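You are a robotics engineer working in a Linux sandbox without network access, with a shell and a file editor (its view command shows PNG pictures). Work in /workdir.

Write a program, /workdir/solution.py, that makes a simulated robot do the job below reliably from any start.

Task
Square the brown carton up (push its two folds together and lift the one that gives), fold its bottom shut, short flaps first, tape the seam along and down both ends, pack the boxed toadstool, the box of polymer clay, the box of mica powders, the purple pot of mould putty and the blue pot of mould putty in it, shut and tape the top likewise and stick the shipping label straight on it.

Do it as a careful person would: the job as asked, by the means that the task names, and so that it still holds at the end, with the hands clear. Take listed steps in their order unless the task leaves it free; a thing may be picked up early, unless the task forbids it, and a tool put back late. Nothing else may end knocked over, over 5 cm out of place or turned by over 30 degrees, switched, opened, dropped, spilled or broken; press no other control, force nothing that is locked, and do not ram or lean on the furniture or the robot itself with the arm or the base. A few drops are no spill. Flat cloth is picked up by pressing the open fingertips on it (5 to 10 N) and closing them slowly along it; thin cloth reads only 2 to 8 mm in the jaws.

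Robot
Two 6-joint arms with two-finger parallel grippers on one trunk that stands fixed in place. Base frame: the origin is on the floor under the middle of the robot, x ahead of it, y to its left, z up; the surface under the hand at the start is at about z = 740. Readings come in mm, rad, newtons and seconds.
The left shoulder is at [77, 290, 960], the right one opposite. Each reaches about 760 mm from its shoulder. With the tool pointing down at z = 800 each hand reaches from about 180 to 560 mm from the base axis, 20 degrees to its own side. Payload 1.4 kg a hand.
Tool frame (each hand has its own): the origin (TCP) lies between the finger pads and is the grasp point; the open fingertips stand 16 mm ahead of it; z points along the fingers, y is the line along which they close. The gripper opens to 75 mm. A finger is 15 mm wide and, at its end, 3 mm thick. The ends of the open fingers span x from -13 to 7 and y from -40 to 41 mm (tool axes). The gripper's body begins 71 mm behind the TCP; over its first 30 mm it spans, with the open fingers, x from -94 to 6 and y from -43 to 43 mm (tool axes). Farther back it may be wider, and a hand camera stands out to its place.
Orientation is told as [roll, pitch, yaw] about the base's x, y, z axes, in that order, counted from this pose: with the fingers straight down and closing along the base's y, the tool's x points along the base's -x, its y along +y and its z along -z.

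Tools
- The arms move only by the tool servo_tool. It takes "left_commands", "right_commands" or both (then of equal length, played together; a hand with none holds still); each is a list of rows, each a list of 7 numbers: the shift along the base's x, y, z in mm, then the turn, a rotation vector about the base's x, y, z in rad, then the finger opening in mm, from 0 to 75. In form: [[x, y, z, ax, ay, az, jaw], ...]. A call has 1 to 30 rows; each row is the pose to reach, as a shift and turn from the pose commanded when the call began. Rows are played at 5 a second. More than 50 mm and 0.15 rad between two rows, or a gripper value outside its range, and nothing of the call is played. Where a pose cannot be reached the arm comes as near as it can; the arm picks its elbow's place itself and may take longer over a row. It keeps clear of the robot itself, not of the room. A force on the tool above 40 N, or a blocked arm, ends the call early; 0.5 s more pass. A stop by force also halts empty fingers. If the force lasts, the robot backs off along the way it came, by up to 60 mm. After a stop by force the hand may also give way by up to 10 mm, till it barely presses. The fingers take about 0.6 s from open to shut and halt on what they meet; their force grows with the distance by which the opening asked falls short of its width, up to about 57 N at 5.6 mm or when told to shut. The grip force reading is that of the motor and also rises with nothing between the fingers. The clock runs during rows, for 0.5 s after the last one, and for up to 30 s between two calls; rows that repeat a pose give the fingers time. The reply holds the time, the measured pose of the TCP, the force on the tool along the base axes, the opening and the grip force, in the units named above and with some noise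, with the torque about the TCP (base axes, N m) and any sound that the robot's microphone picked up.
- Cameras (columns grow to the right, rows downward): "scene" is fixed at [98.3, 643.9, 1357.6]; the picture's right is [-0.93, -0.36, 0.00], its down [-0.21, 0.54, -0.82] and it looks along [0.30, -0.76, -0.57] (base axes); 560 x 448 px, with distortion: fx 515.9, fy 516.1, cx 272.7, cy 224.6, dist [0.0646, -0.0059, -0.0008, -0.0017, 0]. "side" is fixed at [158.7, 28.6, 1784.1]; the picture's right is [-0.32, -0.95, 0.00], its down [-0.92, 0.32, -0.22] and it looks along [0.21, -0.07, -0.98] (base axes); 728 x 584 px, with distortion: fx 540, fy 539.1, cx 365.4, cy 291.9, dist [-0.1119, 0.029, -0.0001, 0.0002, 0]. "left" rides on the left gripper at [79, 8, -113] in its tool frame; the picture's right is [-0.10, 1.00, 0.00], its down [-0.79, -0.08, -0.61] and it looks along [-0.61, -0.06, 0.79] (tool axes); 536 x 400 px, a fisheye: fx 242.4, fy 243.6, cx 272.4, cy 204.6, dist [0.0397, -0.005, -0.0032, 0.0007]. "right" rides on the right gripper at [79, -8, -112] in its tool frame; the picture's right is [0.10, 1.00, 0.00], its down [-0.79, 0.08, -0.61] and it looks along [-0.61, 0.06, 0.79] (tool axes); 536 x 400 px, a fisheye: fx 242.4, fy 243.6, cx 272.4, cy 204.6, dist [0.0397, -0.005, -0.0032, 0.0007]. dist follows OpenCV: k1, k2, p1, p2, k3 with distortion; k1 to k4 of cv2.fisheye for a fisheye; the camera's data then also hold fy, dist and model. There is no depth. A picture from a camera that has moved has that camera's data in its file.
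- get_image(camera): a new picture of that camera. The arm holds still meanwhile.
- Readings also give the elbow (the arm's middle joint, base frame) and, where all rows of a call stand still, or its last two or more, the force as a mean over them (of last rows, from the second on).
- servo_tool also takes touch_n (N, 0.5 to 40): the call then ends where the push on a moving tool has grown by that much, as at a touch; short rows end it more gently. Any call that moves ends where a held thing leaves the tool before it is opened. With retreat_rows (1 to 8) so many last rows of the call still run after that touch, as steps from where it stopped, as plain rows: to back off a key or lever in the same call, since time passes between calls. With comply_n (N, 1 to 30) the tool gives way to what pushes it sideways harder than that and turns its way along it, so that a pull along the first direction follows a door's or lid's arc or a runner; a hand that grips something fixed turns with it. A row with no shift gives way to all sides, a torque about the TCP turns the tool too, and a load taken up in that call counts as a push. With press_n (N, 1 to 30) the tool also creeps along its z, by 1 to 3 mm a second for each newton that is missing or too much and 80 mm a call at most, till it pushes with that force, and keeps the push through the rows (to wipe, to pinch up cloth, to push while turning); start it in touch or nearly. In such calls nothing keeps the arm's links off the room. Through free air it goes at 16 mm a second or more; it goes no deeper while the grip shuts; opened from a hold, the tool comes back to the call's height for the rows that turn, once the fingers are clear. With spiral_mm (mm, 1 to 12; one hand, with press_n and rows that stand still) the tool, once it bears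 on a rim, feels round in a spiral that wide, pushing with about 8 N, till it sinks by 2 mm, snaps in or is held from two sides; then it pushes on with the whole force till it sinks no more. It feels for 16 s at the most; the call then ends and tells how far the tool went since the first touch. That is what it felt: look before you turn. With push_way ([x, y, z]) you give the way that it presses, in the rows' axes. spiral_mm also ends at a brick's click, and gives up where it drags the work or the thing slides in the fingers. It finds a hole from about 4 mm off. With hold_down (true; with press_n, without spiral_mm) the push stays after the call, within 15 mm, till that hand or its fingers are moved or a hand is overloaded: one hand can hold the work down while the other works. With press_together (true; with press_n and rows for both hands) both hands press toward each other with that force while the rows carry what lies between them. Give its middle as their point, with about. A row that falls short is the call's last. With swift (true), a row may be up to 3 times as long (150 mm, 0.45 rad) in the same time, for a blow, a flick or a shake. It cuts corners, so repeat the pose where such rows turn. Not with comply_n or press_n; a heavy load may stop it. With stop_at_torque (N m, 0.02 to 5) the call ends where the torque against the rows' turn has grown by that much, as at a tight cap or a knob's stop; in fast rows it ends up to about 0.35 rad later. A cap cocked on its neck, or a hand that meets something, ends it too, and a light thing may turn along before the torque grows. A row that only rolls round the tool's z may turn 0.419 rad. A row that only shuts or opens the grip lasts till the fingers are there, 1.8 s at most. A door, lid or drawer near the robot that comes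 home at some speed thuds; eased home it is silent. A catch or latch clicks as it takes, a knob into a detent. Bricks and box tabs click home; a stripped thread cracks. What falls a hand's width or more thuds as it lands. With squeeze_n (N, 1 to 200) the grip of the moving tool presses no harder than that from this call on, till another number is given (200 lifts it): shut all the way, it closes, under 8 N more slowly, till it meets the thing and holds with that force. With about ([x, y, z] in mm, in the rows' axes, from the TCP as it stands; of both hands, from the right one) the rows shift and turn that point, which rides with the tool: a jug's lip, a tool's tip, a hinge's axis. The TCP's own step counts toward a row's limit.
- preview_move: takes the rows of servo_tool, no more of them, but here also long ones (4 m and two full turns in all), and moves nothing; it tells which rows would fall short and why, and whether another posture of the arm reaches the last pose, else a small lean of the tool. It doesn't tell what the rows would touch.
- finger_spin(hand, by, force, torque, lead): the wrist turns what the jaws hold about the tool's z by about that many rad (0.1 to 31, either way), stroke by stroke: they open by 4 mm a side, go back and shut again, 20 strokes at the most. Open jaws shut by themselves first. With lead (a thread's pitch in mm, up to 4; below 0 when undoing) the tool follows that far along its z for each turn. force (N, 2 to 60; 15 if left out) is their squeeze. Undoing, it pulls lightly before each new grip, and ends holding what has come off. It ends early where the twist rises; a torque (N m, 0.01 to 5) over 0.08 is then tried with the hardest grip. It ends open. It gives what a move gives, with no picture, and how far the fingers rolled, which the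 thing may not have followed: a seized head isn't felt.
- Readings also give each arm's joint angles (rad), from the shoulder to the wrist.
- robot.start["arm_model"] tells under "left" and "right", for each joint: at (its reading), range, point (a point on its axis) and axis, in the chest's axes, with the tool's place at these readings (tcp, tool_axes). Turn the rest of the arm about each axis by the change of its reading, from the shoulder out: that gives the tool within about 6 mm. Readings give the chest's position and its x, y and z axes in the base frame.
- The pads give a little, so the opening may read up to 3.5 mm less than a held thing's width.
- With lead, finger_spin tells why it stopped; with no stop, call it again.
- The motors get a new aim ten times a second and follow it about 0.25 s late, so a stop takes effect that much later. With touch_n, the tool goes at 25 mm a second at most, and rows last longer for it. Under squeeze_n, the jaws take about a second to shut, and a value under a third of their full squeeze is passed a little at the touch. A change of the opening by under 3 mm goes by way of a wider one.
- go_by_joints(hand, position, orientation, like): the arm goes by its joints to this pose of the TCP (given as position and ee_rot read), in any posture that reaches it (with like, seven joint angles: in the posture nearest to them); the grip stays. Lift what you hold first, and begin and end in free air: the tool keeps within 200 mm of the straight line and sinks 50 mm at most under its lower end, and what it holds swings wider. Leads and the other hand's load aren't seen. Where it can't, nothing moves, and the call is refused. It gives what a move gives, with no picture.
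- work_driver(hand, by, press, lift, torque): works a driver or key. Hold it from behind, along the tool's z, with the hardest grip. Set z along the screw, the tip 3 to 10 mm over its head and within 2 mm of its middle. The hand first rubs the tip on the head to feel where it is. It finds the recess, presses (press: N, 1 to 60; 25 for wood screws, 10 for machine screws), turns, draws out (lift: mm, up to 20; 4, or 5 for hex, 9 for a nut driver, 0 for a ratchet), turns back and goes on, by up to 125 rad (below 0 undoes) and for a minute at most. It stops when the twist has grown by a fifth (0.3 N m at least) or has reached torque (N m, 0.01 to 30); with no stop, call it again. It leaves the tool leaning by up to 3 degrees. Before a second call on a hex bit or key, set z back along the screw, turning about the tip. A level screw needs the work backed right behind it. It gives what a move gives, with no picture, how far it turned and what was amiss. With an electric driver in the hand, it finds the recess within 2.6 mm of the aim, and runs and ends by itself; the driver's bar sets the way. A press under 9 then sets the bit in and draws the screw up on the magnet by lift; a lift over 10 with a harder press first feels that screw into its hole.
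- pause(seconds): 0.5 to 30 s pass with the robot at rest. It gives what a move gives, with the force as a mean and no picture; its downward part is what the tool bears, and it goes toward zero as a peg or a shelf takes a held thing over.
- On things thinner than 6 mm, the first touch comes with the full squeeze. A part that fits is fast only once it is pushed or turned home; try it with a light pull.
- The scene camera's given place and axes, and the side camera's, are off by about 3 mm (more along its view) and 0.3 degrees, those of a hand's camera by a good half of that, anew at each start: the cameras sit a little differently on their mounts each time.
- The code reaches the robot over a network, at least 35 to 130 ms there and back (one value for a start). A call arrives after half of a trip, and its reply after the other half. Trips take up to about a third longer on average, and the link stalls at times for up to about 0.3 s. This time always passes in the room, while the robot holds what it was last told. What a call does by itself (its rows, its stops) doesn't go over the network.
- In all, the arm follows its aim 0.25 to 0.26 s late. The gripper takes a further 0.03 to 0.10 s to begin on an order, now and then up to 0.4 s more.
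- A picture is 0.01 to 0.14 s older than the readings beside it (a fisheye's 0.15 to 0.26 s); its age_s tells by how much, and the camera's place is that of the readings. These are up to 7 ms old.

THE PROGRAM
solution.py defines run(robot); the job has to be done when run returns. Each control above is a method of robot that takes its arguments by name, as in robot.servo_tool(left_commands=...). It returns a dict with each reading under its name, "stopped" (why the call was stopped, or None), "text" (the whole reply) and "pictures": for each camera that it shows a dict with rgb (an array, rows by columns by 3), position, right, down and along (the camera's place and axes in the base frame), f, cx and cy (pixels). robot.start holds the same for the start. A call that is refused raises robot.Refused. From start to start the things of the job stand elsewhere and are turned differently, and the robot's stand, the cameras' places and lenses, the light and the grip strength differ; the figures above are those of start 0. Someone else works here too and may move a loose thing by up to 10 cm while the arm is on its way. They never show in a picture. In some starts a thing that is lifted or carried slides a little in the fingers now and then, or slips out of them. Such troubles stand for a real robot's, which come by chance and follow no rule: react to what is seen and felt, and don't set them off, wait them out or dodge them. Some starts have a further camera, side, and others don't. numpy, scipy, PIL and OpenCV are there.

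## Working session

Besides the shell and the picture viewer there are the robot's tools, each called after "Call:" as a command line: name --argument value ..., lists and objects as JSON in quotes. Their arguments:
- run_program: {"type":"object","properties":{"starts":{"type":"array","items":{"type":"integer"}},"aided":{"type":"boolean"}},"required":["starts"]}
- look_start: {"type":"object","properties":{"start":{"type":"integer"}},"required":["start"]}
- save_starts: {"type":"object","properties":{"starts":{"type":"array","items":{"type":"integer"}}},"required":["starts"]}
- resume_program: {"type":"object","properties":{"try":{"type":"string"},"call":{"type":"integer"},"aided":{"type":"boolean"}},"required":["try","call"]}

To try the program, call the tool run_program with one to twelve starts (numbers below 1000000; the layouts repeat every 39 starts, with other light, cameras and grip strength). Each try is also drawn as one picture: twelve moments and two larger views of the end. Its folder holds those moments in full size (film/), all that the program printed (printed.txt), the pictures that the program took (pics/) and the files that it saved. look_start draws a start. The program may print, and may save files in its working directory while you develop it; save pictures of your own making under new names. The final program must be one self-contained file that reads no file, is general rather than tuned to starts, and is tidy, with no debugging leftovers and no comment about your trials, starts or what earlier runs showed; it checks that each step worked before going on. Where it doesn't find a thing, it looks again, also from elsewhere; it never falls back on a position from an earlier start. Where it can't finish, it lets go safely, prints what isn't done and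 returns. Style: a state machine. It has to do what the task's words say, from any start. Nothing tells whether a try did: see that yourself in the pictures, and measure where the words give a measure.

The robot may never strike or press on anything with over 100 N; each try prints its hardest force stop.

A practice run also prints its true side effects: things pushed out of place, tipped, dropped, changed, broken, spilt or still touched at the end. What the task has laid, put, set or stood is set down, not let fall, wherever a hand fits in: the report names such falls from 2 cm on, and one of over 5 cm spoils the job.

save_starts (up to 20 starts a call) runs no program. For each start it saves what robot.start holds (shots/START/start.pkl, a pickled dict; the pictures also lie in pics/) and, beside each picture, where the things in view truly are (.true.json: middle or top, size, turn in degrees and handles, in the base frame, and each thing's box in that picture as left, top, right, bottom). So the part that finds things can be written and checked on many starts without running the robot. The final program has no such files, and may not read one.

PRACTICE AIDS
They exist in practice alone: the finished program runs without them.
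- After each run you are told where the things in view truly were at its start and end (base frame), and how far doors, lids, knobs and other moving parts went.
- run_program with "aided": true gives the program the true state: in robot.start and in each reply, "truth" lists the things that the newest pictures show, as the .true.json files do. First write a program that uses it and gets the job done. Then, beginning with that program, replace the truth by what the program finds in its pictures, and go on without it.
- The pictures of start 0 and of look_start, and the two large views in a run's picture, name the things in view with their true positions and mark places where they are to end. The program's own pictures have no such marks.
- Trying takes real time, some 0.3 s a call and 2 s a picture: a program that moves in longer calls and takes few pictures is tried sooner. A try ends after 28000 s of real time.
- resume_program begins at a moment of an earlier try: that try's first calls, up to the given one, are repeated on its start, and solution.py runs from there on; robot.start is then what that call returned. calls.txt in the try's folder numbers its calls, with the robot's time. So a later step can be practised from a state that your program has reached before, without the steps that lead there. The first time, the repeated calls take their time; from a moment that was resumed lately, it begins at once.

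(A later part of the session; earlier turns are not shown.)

```bash
cd /workdir && cat src/40_eyes.py
```

```text
# ---------------------------------------------------------------- seeing

# Typical tints: the logarithms of red and of blue over green, in light that gives the table the first teal.
TINTS = {DARK: [(0, 0), (0.03, -0.07), (-0.08, 0.06)], TEAL: [(-0.2, -0.04), (-0.15, -0.05)],
         BROWN: [(0.13, -0.23), (0.18, -0.3), (0.26, -0.42)], ORANGE: [(0.35, -0.7), (0.4, -0.62), (0.48, -0.9)],
         YELLOW: [(0.19, -1), (0.13, -0.7), (0.08, -0.5)], RED: [(0.8, -0.15), (0.45, -0.08)],
         GREEN: [(-0.5, -0.45), (-0.3, -0.28)], BLUE: [(-0.55, 0.4), (-0.3, 0.27)], PURPLE: [(0.32, 0.55), (0.17, 0.3)]}
Matches = namedtuple("Matches", "index pixels normals due")


def sample(image, pixels, outside=0):
    """An image's values at pixels (rows, columns, 2)."""
    way = cv2.INTER_NEAREST if image.dtype == np.uint8 else cv2.INTER_LINEAR
    return cv2.remap(image, pixels.astype(np.float32), None, way, borderValue=outside)


class Camera:
    """A camera's lens and mount. error corrects the mount (mm, rad) and, for a hand's camera, its arm."""

    def __init__(self, name, picture, arm=None):
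        self.name, self.arm = name, arm
        self.f, self.centre = vec(picture["f"], picture.get("fy", picture["f"])), vec(picture["cx"], picture["cy"])
        self.dist = np.r_[picture.get("dist", []), np.zeros(5)][:5]
        self.fisheye = picture.get("model") == "fisheye"
        self.light = vec(0, 0, 4.6)
        p = vec(*picture["position"])
        R = Rotation.from_matrix(np.column_stack([picture[k] for k in ("right", "down", "along")])).as_matrix()
        if arm:
            tcp, axes = arm.read_pose
            self.mount = axes.T @ (p - tcp), axes.T @ R
            self.spread = np.repeat((1.5, 0.003, 0.025, 0.045, 8, 0.012), (3, 3, 3, 3, 3, 2))
            self.jitter = np.repeat((0.2, 0.0003, 0.001, 0.0015, 1e-6, 1e-6), (3, 3, 3, 3, 3, 2))
        else:
            self.mount = p, R
            self.spread, self.jitter = np.repeat((3, 0.005), 3), np.repeat((0.2, 0.0003), 3)
        self.error = np.zeros(len(self.spread))
        self.shape = picture["rgb"].shape[1::-1]
        self.grid = self.rays(np.mgrid[1.5:self.shape[0]:4, 1.5:self.shape[1]:4].T)

    def place(self, q, error):
        """The camera's place and axes for joint angles without their offsets."""
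        p, R = self.mount
        p, R = p + R @ error[:3], R @ rot(error[3:6])
        if self.arm:
            tcp, axes = self.arm.nominal.moved(error[12:]).forward(q + error[6:12])[:2]
            return tcp + axes @ p, axes @ R
        return p, R

    def pixels(self, points):
        """Where points of the camera's frame appear; far outside the picture for what the lens cannot see."""
        k, r = self.dist, norm(points[..., :2])[..., None] + 1e-9
        angle = np.arctan2(r, points[..., 2:])
        if self.fisheye:
            flat = points[..., :2] / r * angle * np.polyval(np.r_[k[3::-1], 1], angle ** 2)
        else:
            flat = points[..., :2] / r * np.tan(np.minimum(angle, 1))
            square = (flat ** 2).sum(-1, keepdims=True)
            flat = flat * (np.polyval((k[4], k[1], k[0], 1), square) + 2 * flat @ k[3:1:-1, None]) + square * k[3:1:-1]
        return np.where(angle < (1.4 if self.fisheye else 0.95), flat * self.f + self.centre, -1e4)

    def rays(self, pixels):
        flat = ((pixels - self.centre) / self.f).reshape(-1, 1, 2)
        if self.fisheye:
            flat = cv2.fisheye.undistortPoints(flat, LEVEL, self.dist[:4])
        else:
            flat = cv2.undistortPoints(flat, LEVEL, self.dist)
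        return unit(np.insert(flat.reshape(pixels.shape), 2, 1, -1))


class View:
    """One picture, sorted into colours, and the place that it was taken from."""

    def __init__(self, camera, rgb, q, balls):
        self.camera, self.q, self.slip = camera, q, np.zeros(len(camera.error))
        self.settle()
        self.rgb = cv2.GaussianBlur(np.float32(rgb), (0, 0), 0.8) + 8
        red, green, blue = np.moveaxis(np.log(self.rgb), -1, 0)
        tint = np.dstack([red - green, blue - green, (red + green + blue) / 3])
        table = tint[(norm(tint[..., :2] - camera.light[:2] - TINTS[TEAL][0]) < 0.1) & (tint[..., 2] > 3.9)]
        if len(table) > 3000:
            camera.light = np.median(table, 0) - (*TINTS[TEAL][0], 0)
        red, blue, bright = np.moveaxis(tint - np.float32(camera.light), -1, 0)
        self.warmth = red - blue
        self.colours = np.uint8(np.argmin([np.min([(red - r) ** 2 + (blue - b) ** 2 for r, b in tints], 0)
                                           for tints in TINTS.values()], 0))
        self.colours[(self.colours == DARK) & (bright > -0.15)] = WHITE
        centres, radii = (balls[0] - self.p) @ self.R, balls[1] + 8
        apart = norm(centres) > radii + 25
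        arms = (camera.grid @ centres[apart].T > np.sqrt(norm(centres[apart]) ** 2 - radii[apart] ** 2)).any(-1)
        arms, rim = (cv2.resize(np.uint8(mask), camera.shape) > 0 for mask in (arms, camera.grid[..., 2] < 0.5))
        arms = cv2.erode(np.uint8(arms & np.isin(self.colours, (DARK, WHITE))), np.ones((3, 3)))
        self.colours[rim | (cv2.dilate(arms, np.ones((7, 7))) > 0)] = UNSEEN

    def settle(self):
        self.p, self.R = self.camera.place(self.q, self.camera.error + self.slip)

    def pixels(self, points):
        return self.camera.pixels((points - self.p) @ self.R)

    def colours_at(self, points):
        return sample(self.colours, self.pixels(points.reshape(-1, *points.shape[-2:])), UNSEEN).reshape(points.shape[:-1])

    def sway(self):
        """How each of the camera's errors shifts and turns it."""
        error = self.camera.error + self.slip
        moved = [self.camera.place(self.q, error + step) for step in 1e-4 * np.eye(len(error))]
        return 1e4 * np.array([np.r_[p - self.p, (R @ self.R.T)[(2, 0, 1), (1, 2, 0)]] for p, R in moved]).T

    def cast(self, rays, solids):
        """The colour that each ray should meet, and how far away."""
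        depths = np.array([solid.entry(self.p, rays) for solid in solids] + [np.full(len(rays), 1e5)])
        return np.array([solid.colour for solid in solids] + [UNSEEN])[depths.argmin(0)], depths.min(0)

    def shows(self, points, solids):
        """Which points are in plain sight."""
        return (self.colours_at(points) != UNSEEN) & (self.cast(unit(points - self.p), solids)[1] > norm(points - self.p) - 1)

    def contrast(self, points, tangents):
        """From 0 to 1, how plainly the picture has an edge at each point in that direction."""
        pixels = self.pixels(points)
        along = unit(self.pixels(points + tangents) - pixels + 1e-9)[:, None]
        steps = np.linspace(-2, 2, 5)[:, None]
        patch = np.log([sample(self.rgb, pixels[:, None] + 2 * s * along + steps * along[..., ::-1] * (1, -1), 1).sum(-1)
                        for s in steps])
        return np.tanh(np.maximum(np.ptp(patch.mean(0), axis=1) - np.ptp(patch.mean(2), axis=0), 0) / 0.12)

    def match(self, points, tangents, colours, solids, reach):
        """Finds the picture's edges within so many pixels of where points on the edges of solids should appear."""
        pixels = self.pixels(points)
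        along = self.pixels(points + tangents) - pixels
        index = np.flatnonzero(self.shows(points, solids) & (norm(along) > 0.15))
        if not len(index):
            return Matches(index, pixels[index], pixels[index], 0)
        pixels, along, own = pixels[index], unit(along[index]), colours[index]
        normals = along[:, ::-1] * (1, -1)

        def expected(aside):
            return self.cast(self.camera.rays(pixels + aside * normals) @ self.R.T, solids)[0]

        back, front = expected(-0.3), expected(0.3)
        normals[front == own] *= -1
        outer = np.where(front == own, back, front)
        border = ((back == own) != (front == own)) & (expected(2) != own) & (expected(4) != own)
        steps = np.arange(-reach - 4, reach + 5)
        line = pixels[:, None] + steps[:, None] * normals[:, None]
        seen = sample(self.colours, line, UNSEEN)
        profile = sum(sample(self.rgb, line + s * along[:, None]) for s in (-1.5, 0, 1.5)) / 3
        slope = norm(np.gradient(profile, axis=1))[:, 3:-3]
        inside = (seen[:, :-6] == own[:, None]) | (seen[:, 1:-5] == own[:, None])
        beyond = seen[:, 6:]
        fits = inside & (beyond != own[:, None]) & (beyond != UNSEEN)
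        worth = fits * np.sqrt(slope) * (1 + (beyond == outer[:, None])) / (1 + (steps[3:-3] / reach) ** 2 / 2)
        peak = (slope * (abs(steps[3:-3] - steps[3 + worth.argmax(1), None]) <= 2)).argmax(1)
        weights = slope * (abs(steps[3:-3] - steps[3 + peak, None]) <= 2)
        weights = np.maximum(weights - 0.5 * weights.max(1, keepdims=True), 1e-9)
        found = pixels + normals * (weights @ steps[3:-3] / weights.sum(1))[:, None]
        good = border & (worth.max(1) > 1.3) & (abs(steps[3 + peak]) <= reach)
        return Matches(index[good], found[good], normals[good], (border & (good | (outer != UNSEEN))).sum())


def search(thing, views, reach, turns, allowed=None):
    """The place within reach, and the turn, at which a thing's colours agree best with the pictures."""
    step, turned = 4.0, [replace(thing, heading=thing.heading + angle) for angle in turns]
    corners = np.concatenate([solid.corners() for solid in thing.bulk()]) - (thing.x, thing.y, 0)
    size, (low, high) = int(norm(corners[:, :2]).max() / step) + 4, np.percentile(corners[:, 2], (0, 100))
    near, wide = (np.insert(step * np.mgrid[-n:n + 1, -n:n + 1].T + (thing.x, thing.y), 2, 0, -1)
                  for n in (size, size + int(reach / step)))
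    scores = 0
    for level in np.linspace(high - 1, low + 1, min(4, 1 + int((high - low) / 20))):
        seen = np.array([view.colours_at(wide + level * Z) for view in views])
        for colour in {solid.colour for solid in thing.bulk()}:
            votes = np.full(UNSEEN + 1, -1, np.float32)
            votes[[DARK, WHITE, UNSEEN, colour]] = -0.2, -0.1, 0, 1
            evidence, masks = np.float32((votes[seen].sum(0) - 0.3) / ((seen != UNSEEN).sum(0) + 1)), []
            for pose in turned:
                own = np.float32(gaps(near + level * Z, 0, [solid for solid in pose.bulk() if solid.colour == colour]) < 3)
                masks.append(own - 0.5 * (cv2.dilate(own, np.ones((7, 7))) - cv2.dilate(own, np.ones((3, 3)))))
            scores = scores + np.array([cv2.matchTemplate(evidence, mask, cv2.TM_CCORR) for mask in masks])
    places = wide[size:-size, size:-size]
    if allowed:
        scores[:, ~allowed(places)] = -np.inf
    k, i, j = np.unravel_index(scores.argmax(), scores.shape)
    return replace(turned[k], x=places[i, j, 0], y=places[i, j, 1])


def edges_of(things):
    solids = [solid for thing in things for solid in thing.looks()]
    edges = [solid.edges() for solid in solids]
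    return *all_of(edges), np.repeat([solid.colour for solid in solids], [len(points) for points, _ in edges])


def fit(things, views, scenery=(), reaches=(10, 6, 3, 2), calibrate=False, **spreads):
    """Lays the edges of things on those in the pictures. spreads tell which fields may change, and by about how much.

    Gives the things, and for each picture how many edge points were found and how many should have been."""
    free = [(i, name, spread) for i in range(len(things))
            for name, spread in {"x": 30, "y": 30, "heading": 15, **spreads}.items()]
    cameras = list(dict.fromkeys(view.camera for view in views)) if calibrate else []
    scales = [vec(*[spread for *_, spread in free])] + [c.spread for c in cameras] + [view.camera.jitter for view in views]
    cuts = np.cumsum([0] + [len(scale) for scale in scales])
    columns = {owner: slice(a, b) for owner, a, b in zip([None, *cameras, *views], cuts, cuts[1:])}
    values = np.concatenate([np.zeros(len(free))] + [c.error for c in cameras] + [view.slip for view in views])

    def changed(change):
        result = list(things)
        for (i, name, _), amount in zip(free, change):
            result[i] = replace(result[i], **{name: getattr(things[i], name) + amount})
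        return result

    for reach in reaches:
        edges = edges_of(changed(values))
        solids = [solid for thing in (*changed(values), *scenery) for solid in thing.looks()]
        matches = [view.match(*edges, solids, reach) for view in views]
        motion = np.dstack([edges_of(changed(values[:len(free)] + step))[0] - edges[0] for step in 0.01 * np.eye(len(free))])
        rows, misses = [], []
        for view, (index, pixels, normals, _) in zip(views, matches):
            points, row = edges[0][index], np.zeros((len(index), len(values)))
            slopes = ((view.pixels(points + LEVEL[:, None]) - view.pixels(points)) * normals).sum(-1).T
            row[:, columns[None]] = 100 * np.einsum("ni,nik->nk", slopes, motion[index])
            row[:, columns[view]] = -np.hstack([slopes, np.cross(points - view.p, slopes)]) @ view.sway()
            if calibrate:
                row[:, columns[view.camera]] = row[:, columns[view]]
            rows.append(row)
            misses.append(((pixels - view.pixels(points)) * normals).sum(-1))
        A, miss, prior, step = np.vstack(rows), np.concatenate(misses), np.concatenate(scales) ** -2.0, 0 * values
        for tolerance in np.geomspace(reach, 0.7, 6):
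            weights = 0.3 / (1 + ((miss - A @ step) / tolerance) ** 2)
            step = np.linalg.solve(A.T * weights @ A + np.diag(prior), A.T @ (weights * miss) - prior * values)
        values = values + step
        for camera in cameras:
            camera.error = values[columns[camera]]
        for view in views:
            view.slip = values[columns[view]]
            view.settle()
    return changed(values), np.array([((abs(miss - row @ step) < 1.5).sum(), match.due)
                                      for miss, row, match in zip(misses, rows, matches)])


def flap_angle(carton, k, views):
    """The angle at which a flap's rim and face agree best with the pictures."""
    angles = np.arange(-40, 101, 2)
    flaps = [carton.flap(k, angle) for angle in angles]
    rim = [(0, s, 1) for s in np.linspace(-0.9, 0.9, 16)] + [(0, s, r) for s in (-1, 1) for r in np.linspace(-0.4, 0.8, 4)]
    face = [(0, s, r) for s in np.linspace(-0.8, 0.8, 8) for r in (0.1, 0.5, 0.8)]
    outward = vec(1, 1, np.sign(carton.flap(k, 0).axes[:, 2] @ carton.up))
    rim, face = (np.concatenate([flap.centre + (part * outward * flap.half) @ flap.axes.T for flap in flaps]) for part in (rim, face))
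    tangents = np.concatenate([np.repeat(flap.axes.T[1:], (16, 8), 0) for flap in flaps])
    others = carton.walls() + [carton.flap(j) for j in SIDES if j != k]
    score = -abs(angles - getattr(carton, k)) / 30
    for view in views:
        votes = ((view.contrast(rim, tangents) - 0.3) * view.shows(rim, others)
                 - ~np.isin(view.colours_at(face), (BROWN, ORANGE, YELLOW)) * view.shows(face, others) * 0.5)
        score = score + votes.reshape(len(angles), -1).sum(1)
    SCORES[k] = score  # DEBUG
    return float(angles[score.argmax()])


def tape_shows(carton, views):
    """Whether the carton's upper end is warmer in tint along its middle than to both sides."""
    top, t, n = carton.frame()
    excess = 0
    for end in (-t, t):
        rows = top + np.outer((68, 80, 92), end) + vec(-8, 8, -45, 45)[:, None, None] * n
        warmths = [sample(view.warmth, view.pixels(rows)) for view in views if (view.colours_at(rows) != UNSEEN).all()]
        excess += max((np.median(warmth[:2].min(0) - warmth[2:].max(0)) for warmth in warmths), default=0)
    return excess > 0.3


def with_flaps_as_seen(carton, views):
    """Open and upright or shut and bottom up, a carton has the same outline; the tape tells them apart."""
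    if carton.roll in (LYING, ON_ITS_BACK):
        return carton.with_flap(FAR, flap_angle(carton, FAR, views))
    for shut in (carton.shut(), replace(carton.shut(), roll=BOTTOM_UP)):
        if tape_shows(shut, views):
            return shut
    for k in (FAR, NEAR, LEFT, RIGHT):
        carton = carton.with_flap(k, flap_angle(carton, k, views))
    return carton


def locate(guesses, views, scenery=(), share=0.5, **spreads):
    """Of some guesses at a thing the one that the pictures bear out best, laid on them.

    None if they show less than that share of the edges of each."""
    best, least = None, 0
    for thing in guesses:
        if isinstance(thing, Carton):
            for reaches in ((20, 12), (6, 4)):
                thing = with_flaps_as_seen(fit([thing], views, scenery, reaches, corner=8)[0][0], views)
            (thing,), support = fit([thing], views, scenery, (3, 2), corner=8)
        else:
            (thing,), support = fit([thing], views, scenery, **spreads)
        found, due = support.sum(0)
        inner = np.concatenate([0.8 * solid.edges()[0] + 0.2 * solid.centre for solid in thing.looks()])
        seen = np.array([view.colours_at(inner) for view in views])
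        score = found - max(10, share * due) - 2 * due * (seen == TEAL).sum() / max((seen != UNSEEN).sum(), 1)
        SUPPORT.append('%d/%d/%d%%' % (found, due, 100 * (seen == TEAL).sum() / max((seen != UNSEEN).sum(), 1)))  # DEBUG
        if score > least:
            best, least = thing, score
    return best


class Eyes:
    """All cameras."""

    def __init__(self, rig):
        self.rig = rig
        self.cameras = {name: Camera(name, picture, getattr(rig, name, None))
                        for name, picture in rig.robot.start["pictures"].items()}

    def look(self, *arms, fixed=True):
        """New pictures from the cameras of these arms, and from the fixed ones."""
        self.rig.wait(0.5)
        balls = all_of(arm.balls(arm.true_angles()) for arm in self.rig.arms)
        return [View(camera, self.rig.robot.get_image(camera=name)["pictures"][name]["rgb"],
                     camera.arm and camera.arm.true_angles() - camera.arm.offset, balls)
                for name, camera in self.cameras.items() if (camera.arm in arms if camera.arm else fixed)]

    def hidden(self, target, hands):
        """How far a hand at each of these places would reach into the fixed cameras' lines of sight."""
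        return sum(np.maximum(190 - norm(np.cross(hands - target, unit(camera.mount[0] - target))), 0)
                   for camera in self.cameras.values() if not camera.arm)

    def vantages(self, arm, target, nearest, farthest):
        """For each of ANY_WAY a place of the hand from which its camera sees a point over the fingers, and the camera's."""
        p, R = self.cameras[arm.side].mount
        rays = unit(np.random.default_rng(0).uniform((-0.45, -0.55, 1), (0.45, -0.4, 1), (len(ANY_WAY), 3))) @ R.T
        eyes = target - np.linspace(nearest, farthest, len(rays))[:, None] * np.einsum("nij,nj->ni", ANY_WAY, rays)
        return eyes + ANY_WAY @ (arm.point - p), eyes
```

```bash
cd /workdir && sed -n 1,430p src/50_job.py
```

```text
# ---------------------------------------------------------------- the job

# How a hand holds an item: its lean (degrees) about the line of closing, and how far along the item from its middle.
HOLDS = np.array([(lean, shift) for lean in range(-15, 51, 5) for shift in (0, 0.15, 0.3)])
PLAIN_GRIP, TAPING_GRIP = turn(Y, -10) @ DOWN, turn(Y, -27) @ turn(Z, 180) @ DOWN
LABEL_DIP, LABEL_DROOP = turn(Y, 26), 12
CREASE_HEIGHTS = [(3.5, 9), (3.5, 10.5), (3.5, 7.5), (5, 9)]
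VISITS = {"inspect": 80, "recover": 25, "pack": 25, "fold_short_flap": 14, "survey": 3}
Transfer = namedtuple("Transfer", "score arm take put")


def likeness(choices, R):
    """1 for the same orientation, 0 for a quarter turn away."""
    return (np.einsum("nij,ij->n", choices, R) - 1) / 2


def tour(start, postures, count):
    """So many postures that differ most from each other, in an order that makes a short way."""
    chosen = [start]
    for _ in range(count):
        chosen.append(postures[norm((postures[:, None] - chosen) / (postures.std(0) + 1e-6)).min(1).argmax()])
    q = chosen.pop(0)
    while chosen:
        q = chosen.pop(norm(chosen - q).argmin())
        yield q


def pushing(force):
    """A waypoint that only changes the push."""
    return None, None, None, force


def jaws(width):
    """Waypoints that give the fingers time to reach an opening."""
    return [(None, None, width)] * 5


def check_grip(arm, name, least, most):
    if not least <= arm.width <= most:
        raise Trouble(f"the {arm.side} hand has no hold of the {name}")


class Job:
    """The state machine. Each state is a method that returns the next one."""

    def __init__(self, robot):
        self.rig = Rig(robot)
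        self.left, self.right = self.rig.arms
        self.eyes = Eyes(self.rig)
        self.table = self.leaflet = self.printer = self.carton = self.gun = self.gun_home = self.label = None
        self.items, self.packed, self.slots = [], [], None
        self.parked, self.taped, self.smoothed, self.visits = False, set(), False, Counter()

    def run(self):
        state = self.survey
        while state:
            self.visits[state.__name__] += 1
            if self.visits[state.__name__] > VISITS.get(state.__name__, 6):
                state = self.give_up
            try:
                state = state()
            except Exception as trouble:
                print(f"{state.__name__}: {trouble}")
                troubled(self, trouble)  # DEBUG
                state = self.recover
            state = stepped(self, state)  # DEBUG
        print("Not done: " + ", ".join(self.undone()) if self.undone() else "The job is done.")

    def undone(self):
        steps = {"squaring the carton": isinstance(self.carton, Carton),
                 "shutting and taping the bottom": BOTTOM_UP in self.taped,
                 **{f"packing the {item.name}": item.name in [thing.name for thing in self.packed] for item in GOODS},
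                 "shutting and taping the top": UPRIGHT in self.taped, "sticking the label on": self.smoothed,
                 "putting the tape gun back": not self.gun_home or self.gun.close_to(self.gun_home)}
        return [step for step, done in steps.items() if not done]

    # ------------------------------------------------------------ after a mishap

    def let_go(self):
        """Ends all pushes, frees the hands, and puts back what they carry; only the label stays in the fingers."""
        self.rig.wait(0.5)
        for arm in self.rig.arms:
            arm.rest_where_it_is()
            if isinstance(arm.load.thing, (Gun, Item)) and arm.width < 8:
                self.note(replace(arm.load.thing, x=arm.p[0], y=arm.p[1]))
                arm.load = Load()
        self.rig.move({arm: jaws(0 if arm.load.thing else min(75, arm.width + 10)) for arm in self.rig.arms})
        for arm in self.rig.arms:
            self.back_off(arm)
        for arm in self.rig.arms:
            if isinstance(arm.load.thing, (Gun, Item)):
                self.stand_back(self.rig.other(arm))
                self.lay(arm, arm.load.thing)

    def back_off(self, arm):
        """Moves a hand a little, the way that frees it best."""
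        ways = unit(np.vstack([Z, -arm.R[:, 2], ANY_WAY[:80, 2] + 0.6 * Z]))
        q = arm.angles(arm.p + ways[:, None] * vec(10, 25, 50)[:, None], arm.R)
        centres, radii = arm.balls(q)
        gap = np.minimum(gaps(centres, radii, self.obstacles()), gaps_between(centres, radii, *self.rig.other(arm).balls()))
        score = np.minimum(gap, 15).sum(-1) + 300 * np.minimum(arm.slack(q), 0)
        self.rig.move({arm: [(arm.p + 50 * ways[score.sum(-1).argmax()],)]}, speed=50)

    def recover(self):
        """Lets go and finds everything anew."""
        self.let_go()
        if not self.slots:
            return self.survey
        self.carton = self.find(self.carton)
        views = self.eyes.look(*self.rig.arms)
        for thing in (self.gun, *self.items):
            found = self.see(thing, views) or self.find(thing)
            self.parked = self.parked and (thing is not self.gun or found.close_to(thing))
            self.note(found)
        return self.inspect

    def give_up(self):
        for step in (self.let_go, self.return_gun, self.finish):
            with suppress(Exception):
                if self.slots:
                    step()

    def finish(self):
        self.stand_back(*self.rig.arms)

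    # ------------------------------------------------------------ planning

    def things(self, but=None):
        """What stands on the table besides the carton."""
        absent = None, but, self.left.load.thing, self.right.load.thing
        return [thing for thing in (self.leaflet, self.printer, self.gun, *self.items) if thing not in absent]

    def note(self, thing):
        """Keeps in mind where the gun or an item is."""
        if isinstance(thing, Gun):
            self.gun = thing
            return
        self.items, self.packed = ([item for item in items if item.name != thing.name] for items in (self.items, self.packed))
        (self.packed if thing.level > TABLE else self.items).append(thing)

    def around(self, but=None):
        return [block for thing in self.things(but) for block in thing.blocks()]

    def room(self, but=None):
        """What the arms keep clear of, the carton excepted."""
        return TRUNK + (self.table.blocks() if self.slots else UNEXPLORED) + self.around(but)

    def obstacles(self):
        return self.room() + (self.carton.blocks() if self.carton else [])

    def choose(self, arm, points, choices, jaw, avoid=(), touched=(), others=None, turns=np.eye(3), liking=0, but=None):
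        """The tool orientation that leaves most room along a stroke."""
        score = arm.rate(np.reshape(points, (-1, 3)), turns @ choices[:, None], jaw, self.room(but) + list(avoid),
                         touched, others)
        best = (score + liking).argmax()
        rated(arm, score[best], choices[best], points, turns, jaw, self.room(but) + list(avoid), touched)  # DEBUG
        if score[best] < -5:
            raise Trouble(f"the {arm.side} hand finds no posture for its work")
        return choices[best]

    def go(self, arm, p, R, jaw, speed=220):
        """Takes a hand to a pose through free air; the other arm makes way if it has nothing to do."""
        other, blocks = self.rig.other(arm), self.obstacles()
        goal = arm.angles(p, arm.eased(p, R))
        if arm.slack(goal) < -0.08:
            raise Trouble(f"the {arm.side} hand cannot reach {p.round()}")
        route = arm.route(goal, max(jaw, arm.width), blocks, other.balls())
        if other.idle and (not route or gaps_between(*arm.balls(np.linspace(arm.aim, goal, 6)[1:]), *other.balls()).min() < 50):
            arm.idle = False
            self.go(other, *other.aside, 75)
            route = arm.route(goal, max(jaw, arm.width), blocks, other.balls())
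        if not route:
            raise Trouble(f"the {arm.side} arm finds no free way")
        self.rig.follow(arm, route, jaw, speed)

    def vantages(self, arm, target, nearest, farthest):
        """Poses of a hand that have room and show a point from above, and the camera's place for each."""
        arm.steer(TIP)
        points, eyes = self.eyes.vantages(arm, target, nearest, farthest)
        able = np.flatnonzero(unit(eyes - target)[:, 2] > 0.55)
        score = arm.rate(points[able, None], ANY_WAY[able, None], 75, self.obstacles(), (), self.rig.other(arm).balls())
        able = able[score > np.clip(0.7 * score.max(), 0, 0.4)]
        if not len(able):
            p, R = arm.aside
            return p[None], R[None], p[None]
        return points[able], ANY_WAY[able], eyes[able]

    def stand_back(self, *arms, target=None, swing=0):
        """Takes hands out of the way, to where their cameras see the carton or another thing."""
        target = np.round((target or self.carton).middle / 40 + 0.3 * Z) * 40
        for arm in sorted(arms, key=lambda arm: -arm.sign * arm.p[1]):
            points, axes, eyes = self.vantages(arm, target, 360, 460)
            cost = (norm(eyes - target - turn(Z, -arm.sign * swing) @ vec(-40, 290 * arm.sign, 290))
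                    + 60 * norm(arm.angles(points, axes)[:, 4:] - (math.pi / 2, 0)) + self.eyes.hidden(target, eyes))
            best = cost.argmin()
            if norm(arm.p - points[best]) > 1:
                self.go(arm, points[best], axes[best], 0 if arm.load.thing else 75)
            arm.idle = not arm.load.thing

    def site(self):
        """A free place for the standing carton that both arms reach, with its length toward the left shoulder."""
        x, y = np.mgrid[240:580:10, -340:40:10].reshape(2, -1)
        c = np.column_stack([x, y, np.full(x.shape, TABLE + 20)])
        to_left, to_right = ((arm.base - c) * vec(1, 1, 0) for arm in self.rig.arms)
        t = unit(to_left)
        a, b = np.mgrid[-1:1:7j, -1:1:7j].reshape(2, -1, 1, 1)
        outline = c + a * 110 * t + b * 92 * np.cross(t, Z)
        free = gaps(outline, 0, self.around() + (self.gun_home.blocks() if self.taped else [])).min(0)
        inside = self.table.margin(outline).min(0)
        cost = (np.hypot(norm(to_left) - 545, 0.5 * (norm(to_right) - 420))
                + 3 * np.maximum(35 - free, 0) + 10 * np.maximum(15 - free, 0) + 10 * np.maximum(12 - inside, 0))
        best = cost.argmin()
        return dict(x=x[best], y=y[best], heading=bearing(t[best]))

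    # ------------------------------------------------------------ looking

    def survey(self):
        """Finds everything, and learns from pictures in many postures where the hands truly are."""
        arms = self.rig.arms
        views = []
        for ahead, aside, lean in ((330, 250, 8), (300, 400, 28)):
            for arm in arms:
                self.go(arm, vec(ahead, arm.sign * aside - 60, 1010), turn(Y, -lean) @ DOWN, 75)
            views += self.eyes.look(*arms)
        table = search(Table(250, 280), views, 200, (0,))
        flat = search(Flat(420, -150, 90), views, 280, range(-30, 31, 4), lambda p: table.margin(p) > 60)
        self.leaflet = Leaflet(*table.at(vec(470, -260, 0))[:2], level=TABLE + 30)
        for arm in arms:
            home = arm.p, arm.R
            postures = arm.angles(*self.vantages(arm, flat.at(arm.sign * 110 * X), 240, 400)[:2])
            for q in tour(arm.aim, postures, 8):
                with suppress(Trouble):
                    self.go(arm, *arm.pose(q), 75, speed=300)
                views += self.eyes.look(arm, fixed=False)
            self.go(arm, *home, 75, speed=300)
        (table, flat), support = fit([table, flat], views, reaches=(30, 20, 12, 6, 3, 2), calibrate=True)
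        things = [search(thing, views, reach, turns, table.bears) for thing, reach, turns in (
            (Leaflet(*table.at(vec(505, -260, 0))[:2]), 70, (0,)), (Printer(600, -350), 280, range(-60, 61, 6)),
            (Gun(420, -400), 280, range(-60, 61, 6)),
            *[(replace(item, x=480, y=100), 300, (0,) if item.round else range(0, 180, 10)) for item in GOODS])]
        things = [locate([thing], views, [table, flat, *[other for other in things if other is not thing]], 0.4)
                  or isinstance(thing, Leaflet) and thing for thing in things]
        if not all(things) or support[:, 0].sum() < 0.5 * support[:, 1].sum():
            raise Trouble("not everything is to be seen")
        things = fit([table, flat, *things], views, reaches=(3, 2), calibrate=True)[0]
        for arm in arms:
            arm.calibrate(self.eyes.cameras[arm.side].error[6:])
        self.table, self.carton, self.leaflet, self.printer, self.gun, *self.items = things
        self.slots = self.plan_slots()
        surveyed(self, views, support)  # DEBUG
        return self.inspect

    def see(self, thing, views, share=0.5, guesses=()):
        """Where a thing is, if the pictures show it about where it is expected."""
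        scenery = [other for other in (self.table, self.carton, *self.things(), *self.packed) if other.name != thing.name]
        return locate([thing, *guesses], views, scenery, share)

    def find(self, thing):
        """Looks for a thing, from several places if need be."""
        for swing, reach in ((0, 170), (35, 300), (-25, 400), (15, 400)):
            self.stand_back(*self.rig.arms, target=thing, swing=swing)
            views = self.eyes.look(*self.rig.arms)
            found = self.see(thing, views, 0.65) or self.see(thing, views, 0.5, [
                search(pose, views, reach, turns, self.table.bears) for pose, turns in thing.postures()])
            if found and norm(found.middle - thing.middle) < 45:
                return found
            thing = found or thing
        raise Trouble(f"the {thing.name} is not to be seen")

    def confirm(self, thing, *arms):
        """A last look at a thing before a hand touches it."""
        found = self.see(thing, self.eyes.look(*arms), 0.45)
        if not found or not found.close_to(thing):
            raise Trouble(f"the {thing.name} has moved")
        return found

    def inspect(self):
        """Looks at the carton, and tells from its condition what comes next."""
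        if not self.parked:
            return self.park_gun
        carton = self.carton = self.find(self.carton)
        if carton.roll == LYING and carton.corner < 60:
            return self.square
        if carton.roll in (LYING, ON_ITS_BACK):
            return self.stand_up
        astray = norm(carton.origin - Thing(**self.site()).origin) > 45 or (
            cos(carton.heading - bearing(self.left.base - carton.origin)) < cos(7))
        if astray and carton.roll not in self.taped and self.visits["place_carton"] < 5:
            return self.place_carton
        if carton.roll == UPRIGHT and self.items:
            flared = self.packed or self.visits["flare_flaps"] > 1 or max(getattr(carton, k) for k in SIDES) < -3
            return self.pack if flared else self.flare_flaps
        if min(carton.far, carton.near) < 76 and not self.label:
            covered = min(carton.far, carton.near) > 25
            return self.fold_long_flaps if covered or min(carton.left, carton.right) > 63 else self.fold_short_flap
        self.carton = carton.shut()
        if carton.roll not in self.taped:
            return self.tape
        if carton.roll == BOTTOM_UP:
            return self.turn_over
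        if not self.label:
            return self.lay_label if self.right.load.thing else self.take_label
        return self.return_gun if self.smoothed else self.smooth_label

    # ------------------------------------------------------------ the carton

    def square(self):
        """Pushes the two folds together, lifts the right one, and bends the walls past square so that they stay.

        The carton only gives if each fold is pushed at the height of its crease. So one finger of each hand stands on
        the table, and the jaws are opened till the tip of the other one is at that height."""
        carton, left, right, move = self.carton, self.left, self.right, self.rig.move
        flat, begin = carton.flattened(), max(2, carton.corner)
        t = flat.axes[:, 0]
        n = np.cross(t, Z)
        far_edge = flat.origin + 127 * n + 10 * Z + np.outer(range(-40, 181, 20), t)
        shift = max((-45 * t + away * n for away in np.linspace(np.clip(375 - flat.x, 0, 70), 0, 8)),
                    key=lambda shift: min(12, gaps(far_edge + shift, 0, self.around()).min()))

        def fold(angle):
            return (-30 - 150 * cos(angle)) * t + (3.5 + 150 * sin(angle)) * Z

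        stop = 187 * t + 3.5 * Z
        strokes = {left: np.array([stop + 6 * Z, stop + shift + 15 * Z]),
                   right: np.array([fold(begin) + 6 * Z - 8 * t, fold(60), fold(90), fold(135) + shift])}
        leans = np.mgrid[20:36:5, 0:41:5].reshape(2, -1).T
        choices = {arm: np.array([turn(t, -back) @ tool_axes(-arm.sign * t * sin(out) - Z * cos(out),
                                                             x=-0.25 * arm.sign * t * (back > 0) - n) for out, back in leans])
                   for arm in strokes}
        c = max((flat.origin + aside * n for aside in (0, -18, 18, -35, 35)), key=lambda c: min(
            0.4, *[arm.rate(c + strokes[arm], choices[arm][:, None], 0, self.room()).max() for arm in strokes]))
        for arm, height in zip(strokes, CREASE_HEIGHTS[(self.visits["square"] - 1) % len(CREASE_HEIGHTS)]):
            R = self.choose(arm, c + strokes[arm], choices[arm], 0, liking=(leans[:, 0] - leans[:, 1]) / 100)
            jaw = max(0, height / abs(R[2, 1]) - 6)
            arm.steer(vec(5 if R[2, 0] < -0.02 else -3, -arm.sign * (jaw / 2 + 3), 16))
            self.go(arm, c + strokes[arm][0] + 50 * Z, R, jaw)
        c = c + self.confirm(carton, left, right).flattened().origin - flat.origin
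        first = c + fold(begin)
        move({left: [(c + stop + 8 * Z,)], right: [(first - 8 * t + 8 * Z,)]})
        move({left: [(c + stop - 2 * Z, None, None, -6 * Z), pushing(-6 * Z - 4 * t)],
              right: [(first - 8 * t, None, None, -3.5 * Z * (begin < 6)),
                      (first + 7 * t, None, None, (8 * t - 3.5 * Z) * (begin < 6))]}, speed=15)
        snap(self, "push")  # DEBUG
        pivot = c + right.pose()[0] - first
        steps = [(a, force if begin < 10 else min(force, 7))
                 for a, force in ((10, 8), (12, 22), (14, 22), (22, 13), (35, 7), (50, 5), (63, 4), (77, 3), (90, 3)) if a > begin]
        for part in filter(None, (steps[:-3], steps[-3:])):
            move({left: [pushing(-6 * Z - 0.85 * force * t) for _, force in part],
                  right: [(pivot + fold(a), None, None, force * t - a / 30 * Z) for a, force in part]}, speed=40)
            snap(self, "up")  # DEBUG
            if (right.p - right.pose()[0]) @ t > 20:
                move({left: [pushing(-3 * Z)], right: [(first - 25 * t + 5 * Z, None, None, NO_PUSH)]}, speed=40)
                raise Trouble("the fold does not give")
        move({left: [(c + stop + 15 * Z, None, None, -2 * t), (c + stop + shift + 15 * Z, None, None, -5 * t), pushing(NO_PUSH)],
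              right: [(), (right.p + shift,)]}, speed=40)
        move({left: [(left.p + 20 * t + 50 * Z,), (left.p + 130 * t + 150 * Z,)]})
        pivot = pivot + shift
        move({right: [(pivot + fold(a), None, None, 2 * t - 3 * Z) for a in range(99, 136, 9)]}, speed=60)
        snap(self, "over")  # DEBUG
        move({right: [(pivot + fold(a), None, None, NO_PUSH) for a in range(120, 79, -10)]
              + [(pivot + fold(80) + 40 * Z - 20 * t,)]}, speed=80)
        self.carton = replace(flat, x=flat.x + shift[0], y=flat.y + shift[1]).opened(80)
        return self.inspect

    def lifts(self, poses):
        """How high the carton has to be raised in each pose to clear what stands around."""
        around = self.around()
        for pose in poses:
            corners = np.concatenate([wall.corners() for wall in pose.walls()])
            points = (corners[:, None] + corners) / 2
            yield next((h for h in range(14, 70, 8) if gaps(points + h * Z, 0, around).min() > 12), 70) * Z

    def stand_up(self):
        """Pinches the upper flap of the end that faces the robot and swings the carton onto its other end."""
        start, arm, move = self.carton, self.left, self.rig.move
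        goal = replace(start, roll=start.roll + 90, **self.site())
        poses, bends = start.on_the_way(goal, 7), np.linspace(30, 10, 7)
        turns = np.array([pose.axes @ turn(X, bend) for pose, bend in zip(poses, bends)])
        turns = turns @ turns[0].T
        pinch = np.array([pose.on_flap(FAR, -bend, 60)[0] + 15 * pose.axes[:, 0] for pose, bend in zip(poses, bends)])
        carried = pinch + list(self.lifts(poses))
        first, normal = start.on_flap(FAR, start.far - 8, 60)[0] + 15 * start.axes[:, 0], start.on_flap(FAR, -30, 0)[1]
        choices = closing_along(normal, 3)
        self.stand_back(self.right)
        arm.steer(PAD)
        R = self.choose(arm, [first, *carried[2:5:2], pinch[-1]], choices[choices[:, :, 2] @ start.up < -0.35], 20,
                        turns=turns[::2])
        self.go(arm, first + 20 * start.up - 30 * R[:, 2], R, 60)
        self.confirm(start, *self.rig.arms)
        move({arm: [(first,), (pinch[0], None, 20)] + jaws(0)}, speed=40)
        check_grip(arm, "flap", 1, 6)
        snap(self, "pinched")  # DEBUG
        move({arm: [(p, B @ R) for p, B in zip(carried, turns)]}, speed=70)
        snap(self, "carried")  # DEBUG
        move({arm: [(pinch[-1] - 4 * Z,), ()] + jaws(50)
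              + [(pinch[-1] + 50 * Z,)]}, speed=40)
        self.carton = goal
        return self.inspect

    def pinch_flap(self, arm, k):
        """Takes hold of an open flap's upper edge, leaning away from the other hand."""
        carton = self.carton
        p, normal = carton.on_flap(k, getattr(carton, k), 60)
        own_side, choices = arm.sign * carton.axes[:, 0], closing_along(normal, 3)
        p, choices = p + 60 * own_side * (k == NEAR), choices[choices[:, 2, 2] < -0.5]
        arm.steer(PAD)
        R = self.choose(arm, [p, p + 45 * Z], choices, 20, [carton.flap(j) for j in SIDES if j != k],
                        liking=-choices[:, :, 2] @ (own_side + 0.3 * Z))
        self.go(arm, p + 45 * Z, R, 55)
        self.confirm(carton, *self.rig.arms)
        self.rig.move({arm: [(p,), ()] + jaws(0)}, speed=50)
        check_grip(arm, "flap", 1, 6)

    def fold_short_flap(self):
        """Bends a short flap in so far that it stays nearly level.

        The other hand keeps the carton square by the opposite flap or, once that is folded, by the near one."""
        carton = self.carton
        arm, holder, k = (self.left, self.right, LEFT) if carton.left < 64 else (self.right, self.left, RIGHT)
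        held = RIGHT if k == LEFT and carton.right < 15 else NEAR
        self.stand_back(arm)
        self.pinch_flap(holder, held)

        def tip(angle):
            bent = carton.sheared(np.interp(angle, (0, 25), (carton.corner, 90)), held).with_flap(k, angle)
            p, normal = bent.on_flap(k, angle, 60 - max(angle, 0) / 25, 6)
            aside = np.interp(angle, (50, 100), (25, 0)) * (held == NEAR)
            return p - aside * bent.across, -normal * np.interp(angle, (0, 20, 136), (0, 2, 5)), bent

        axes = []
```

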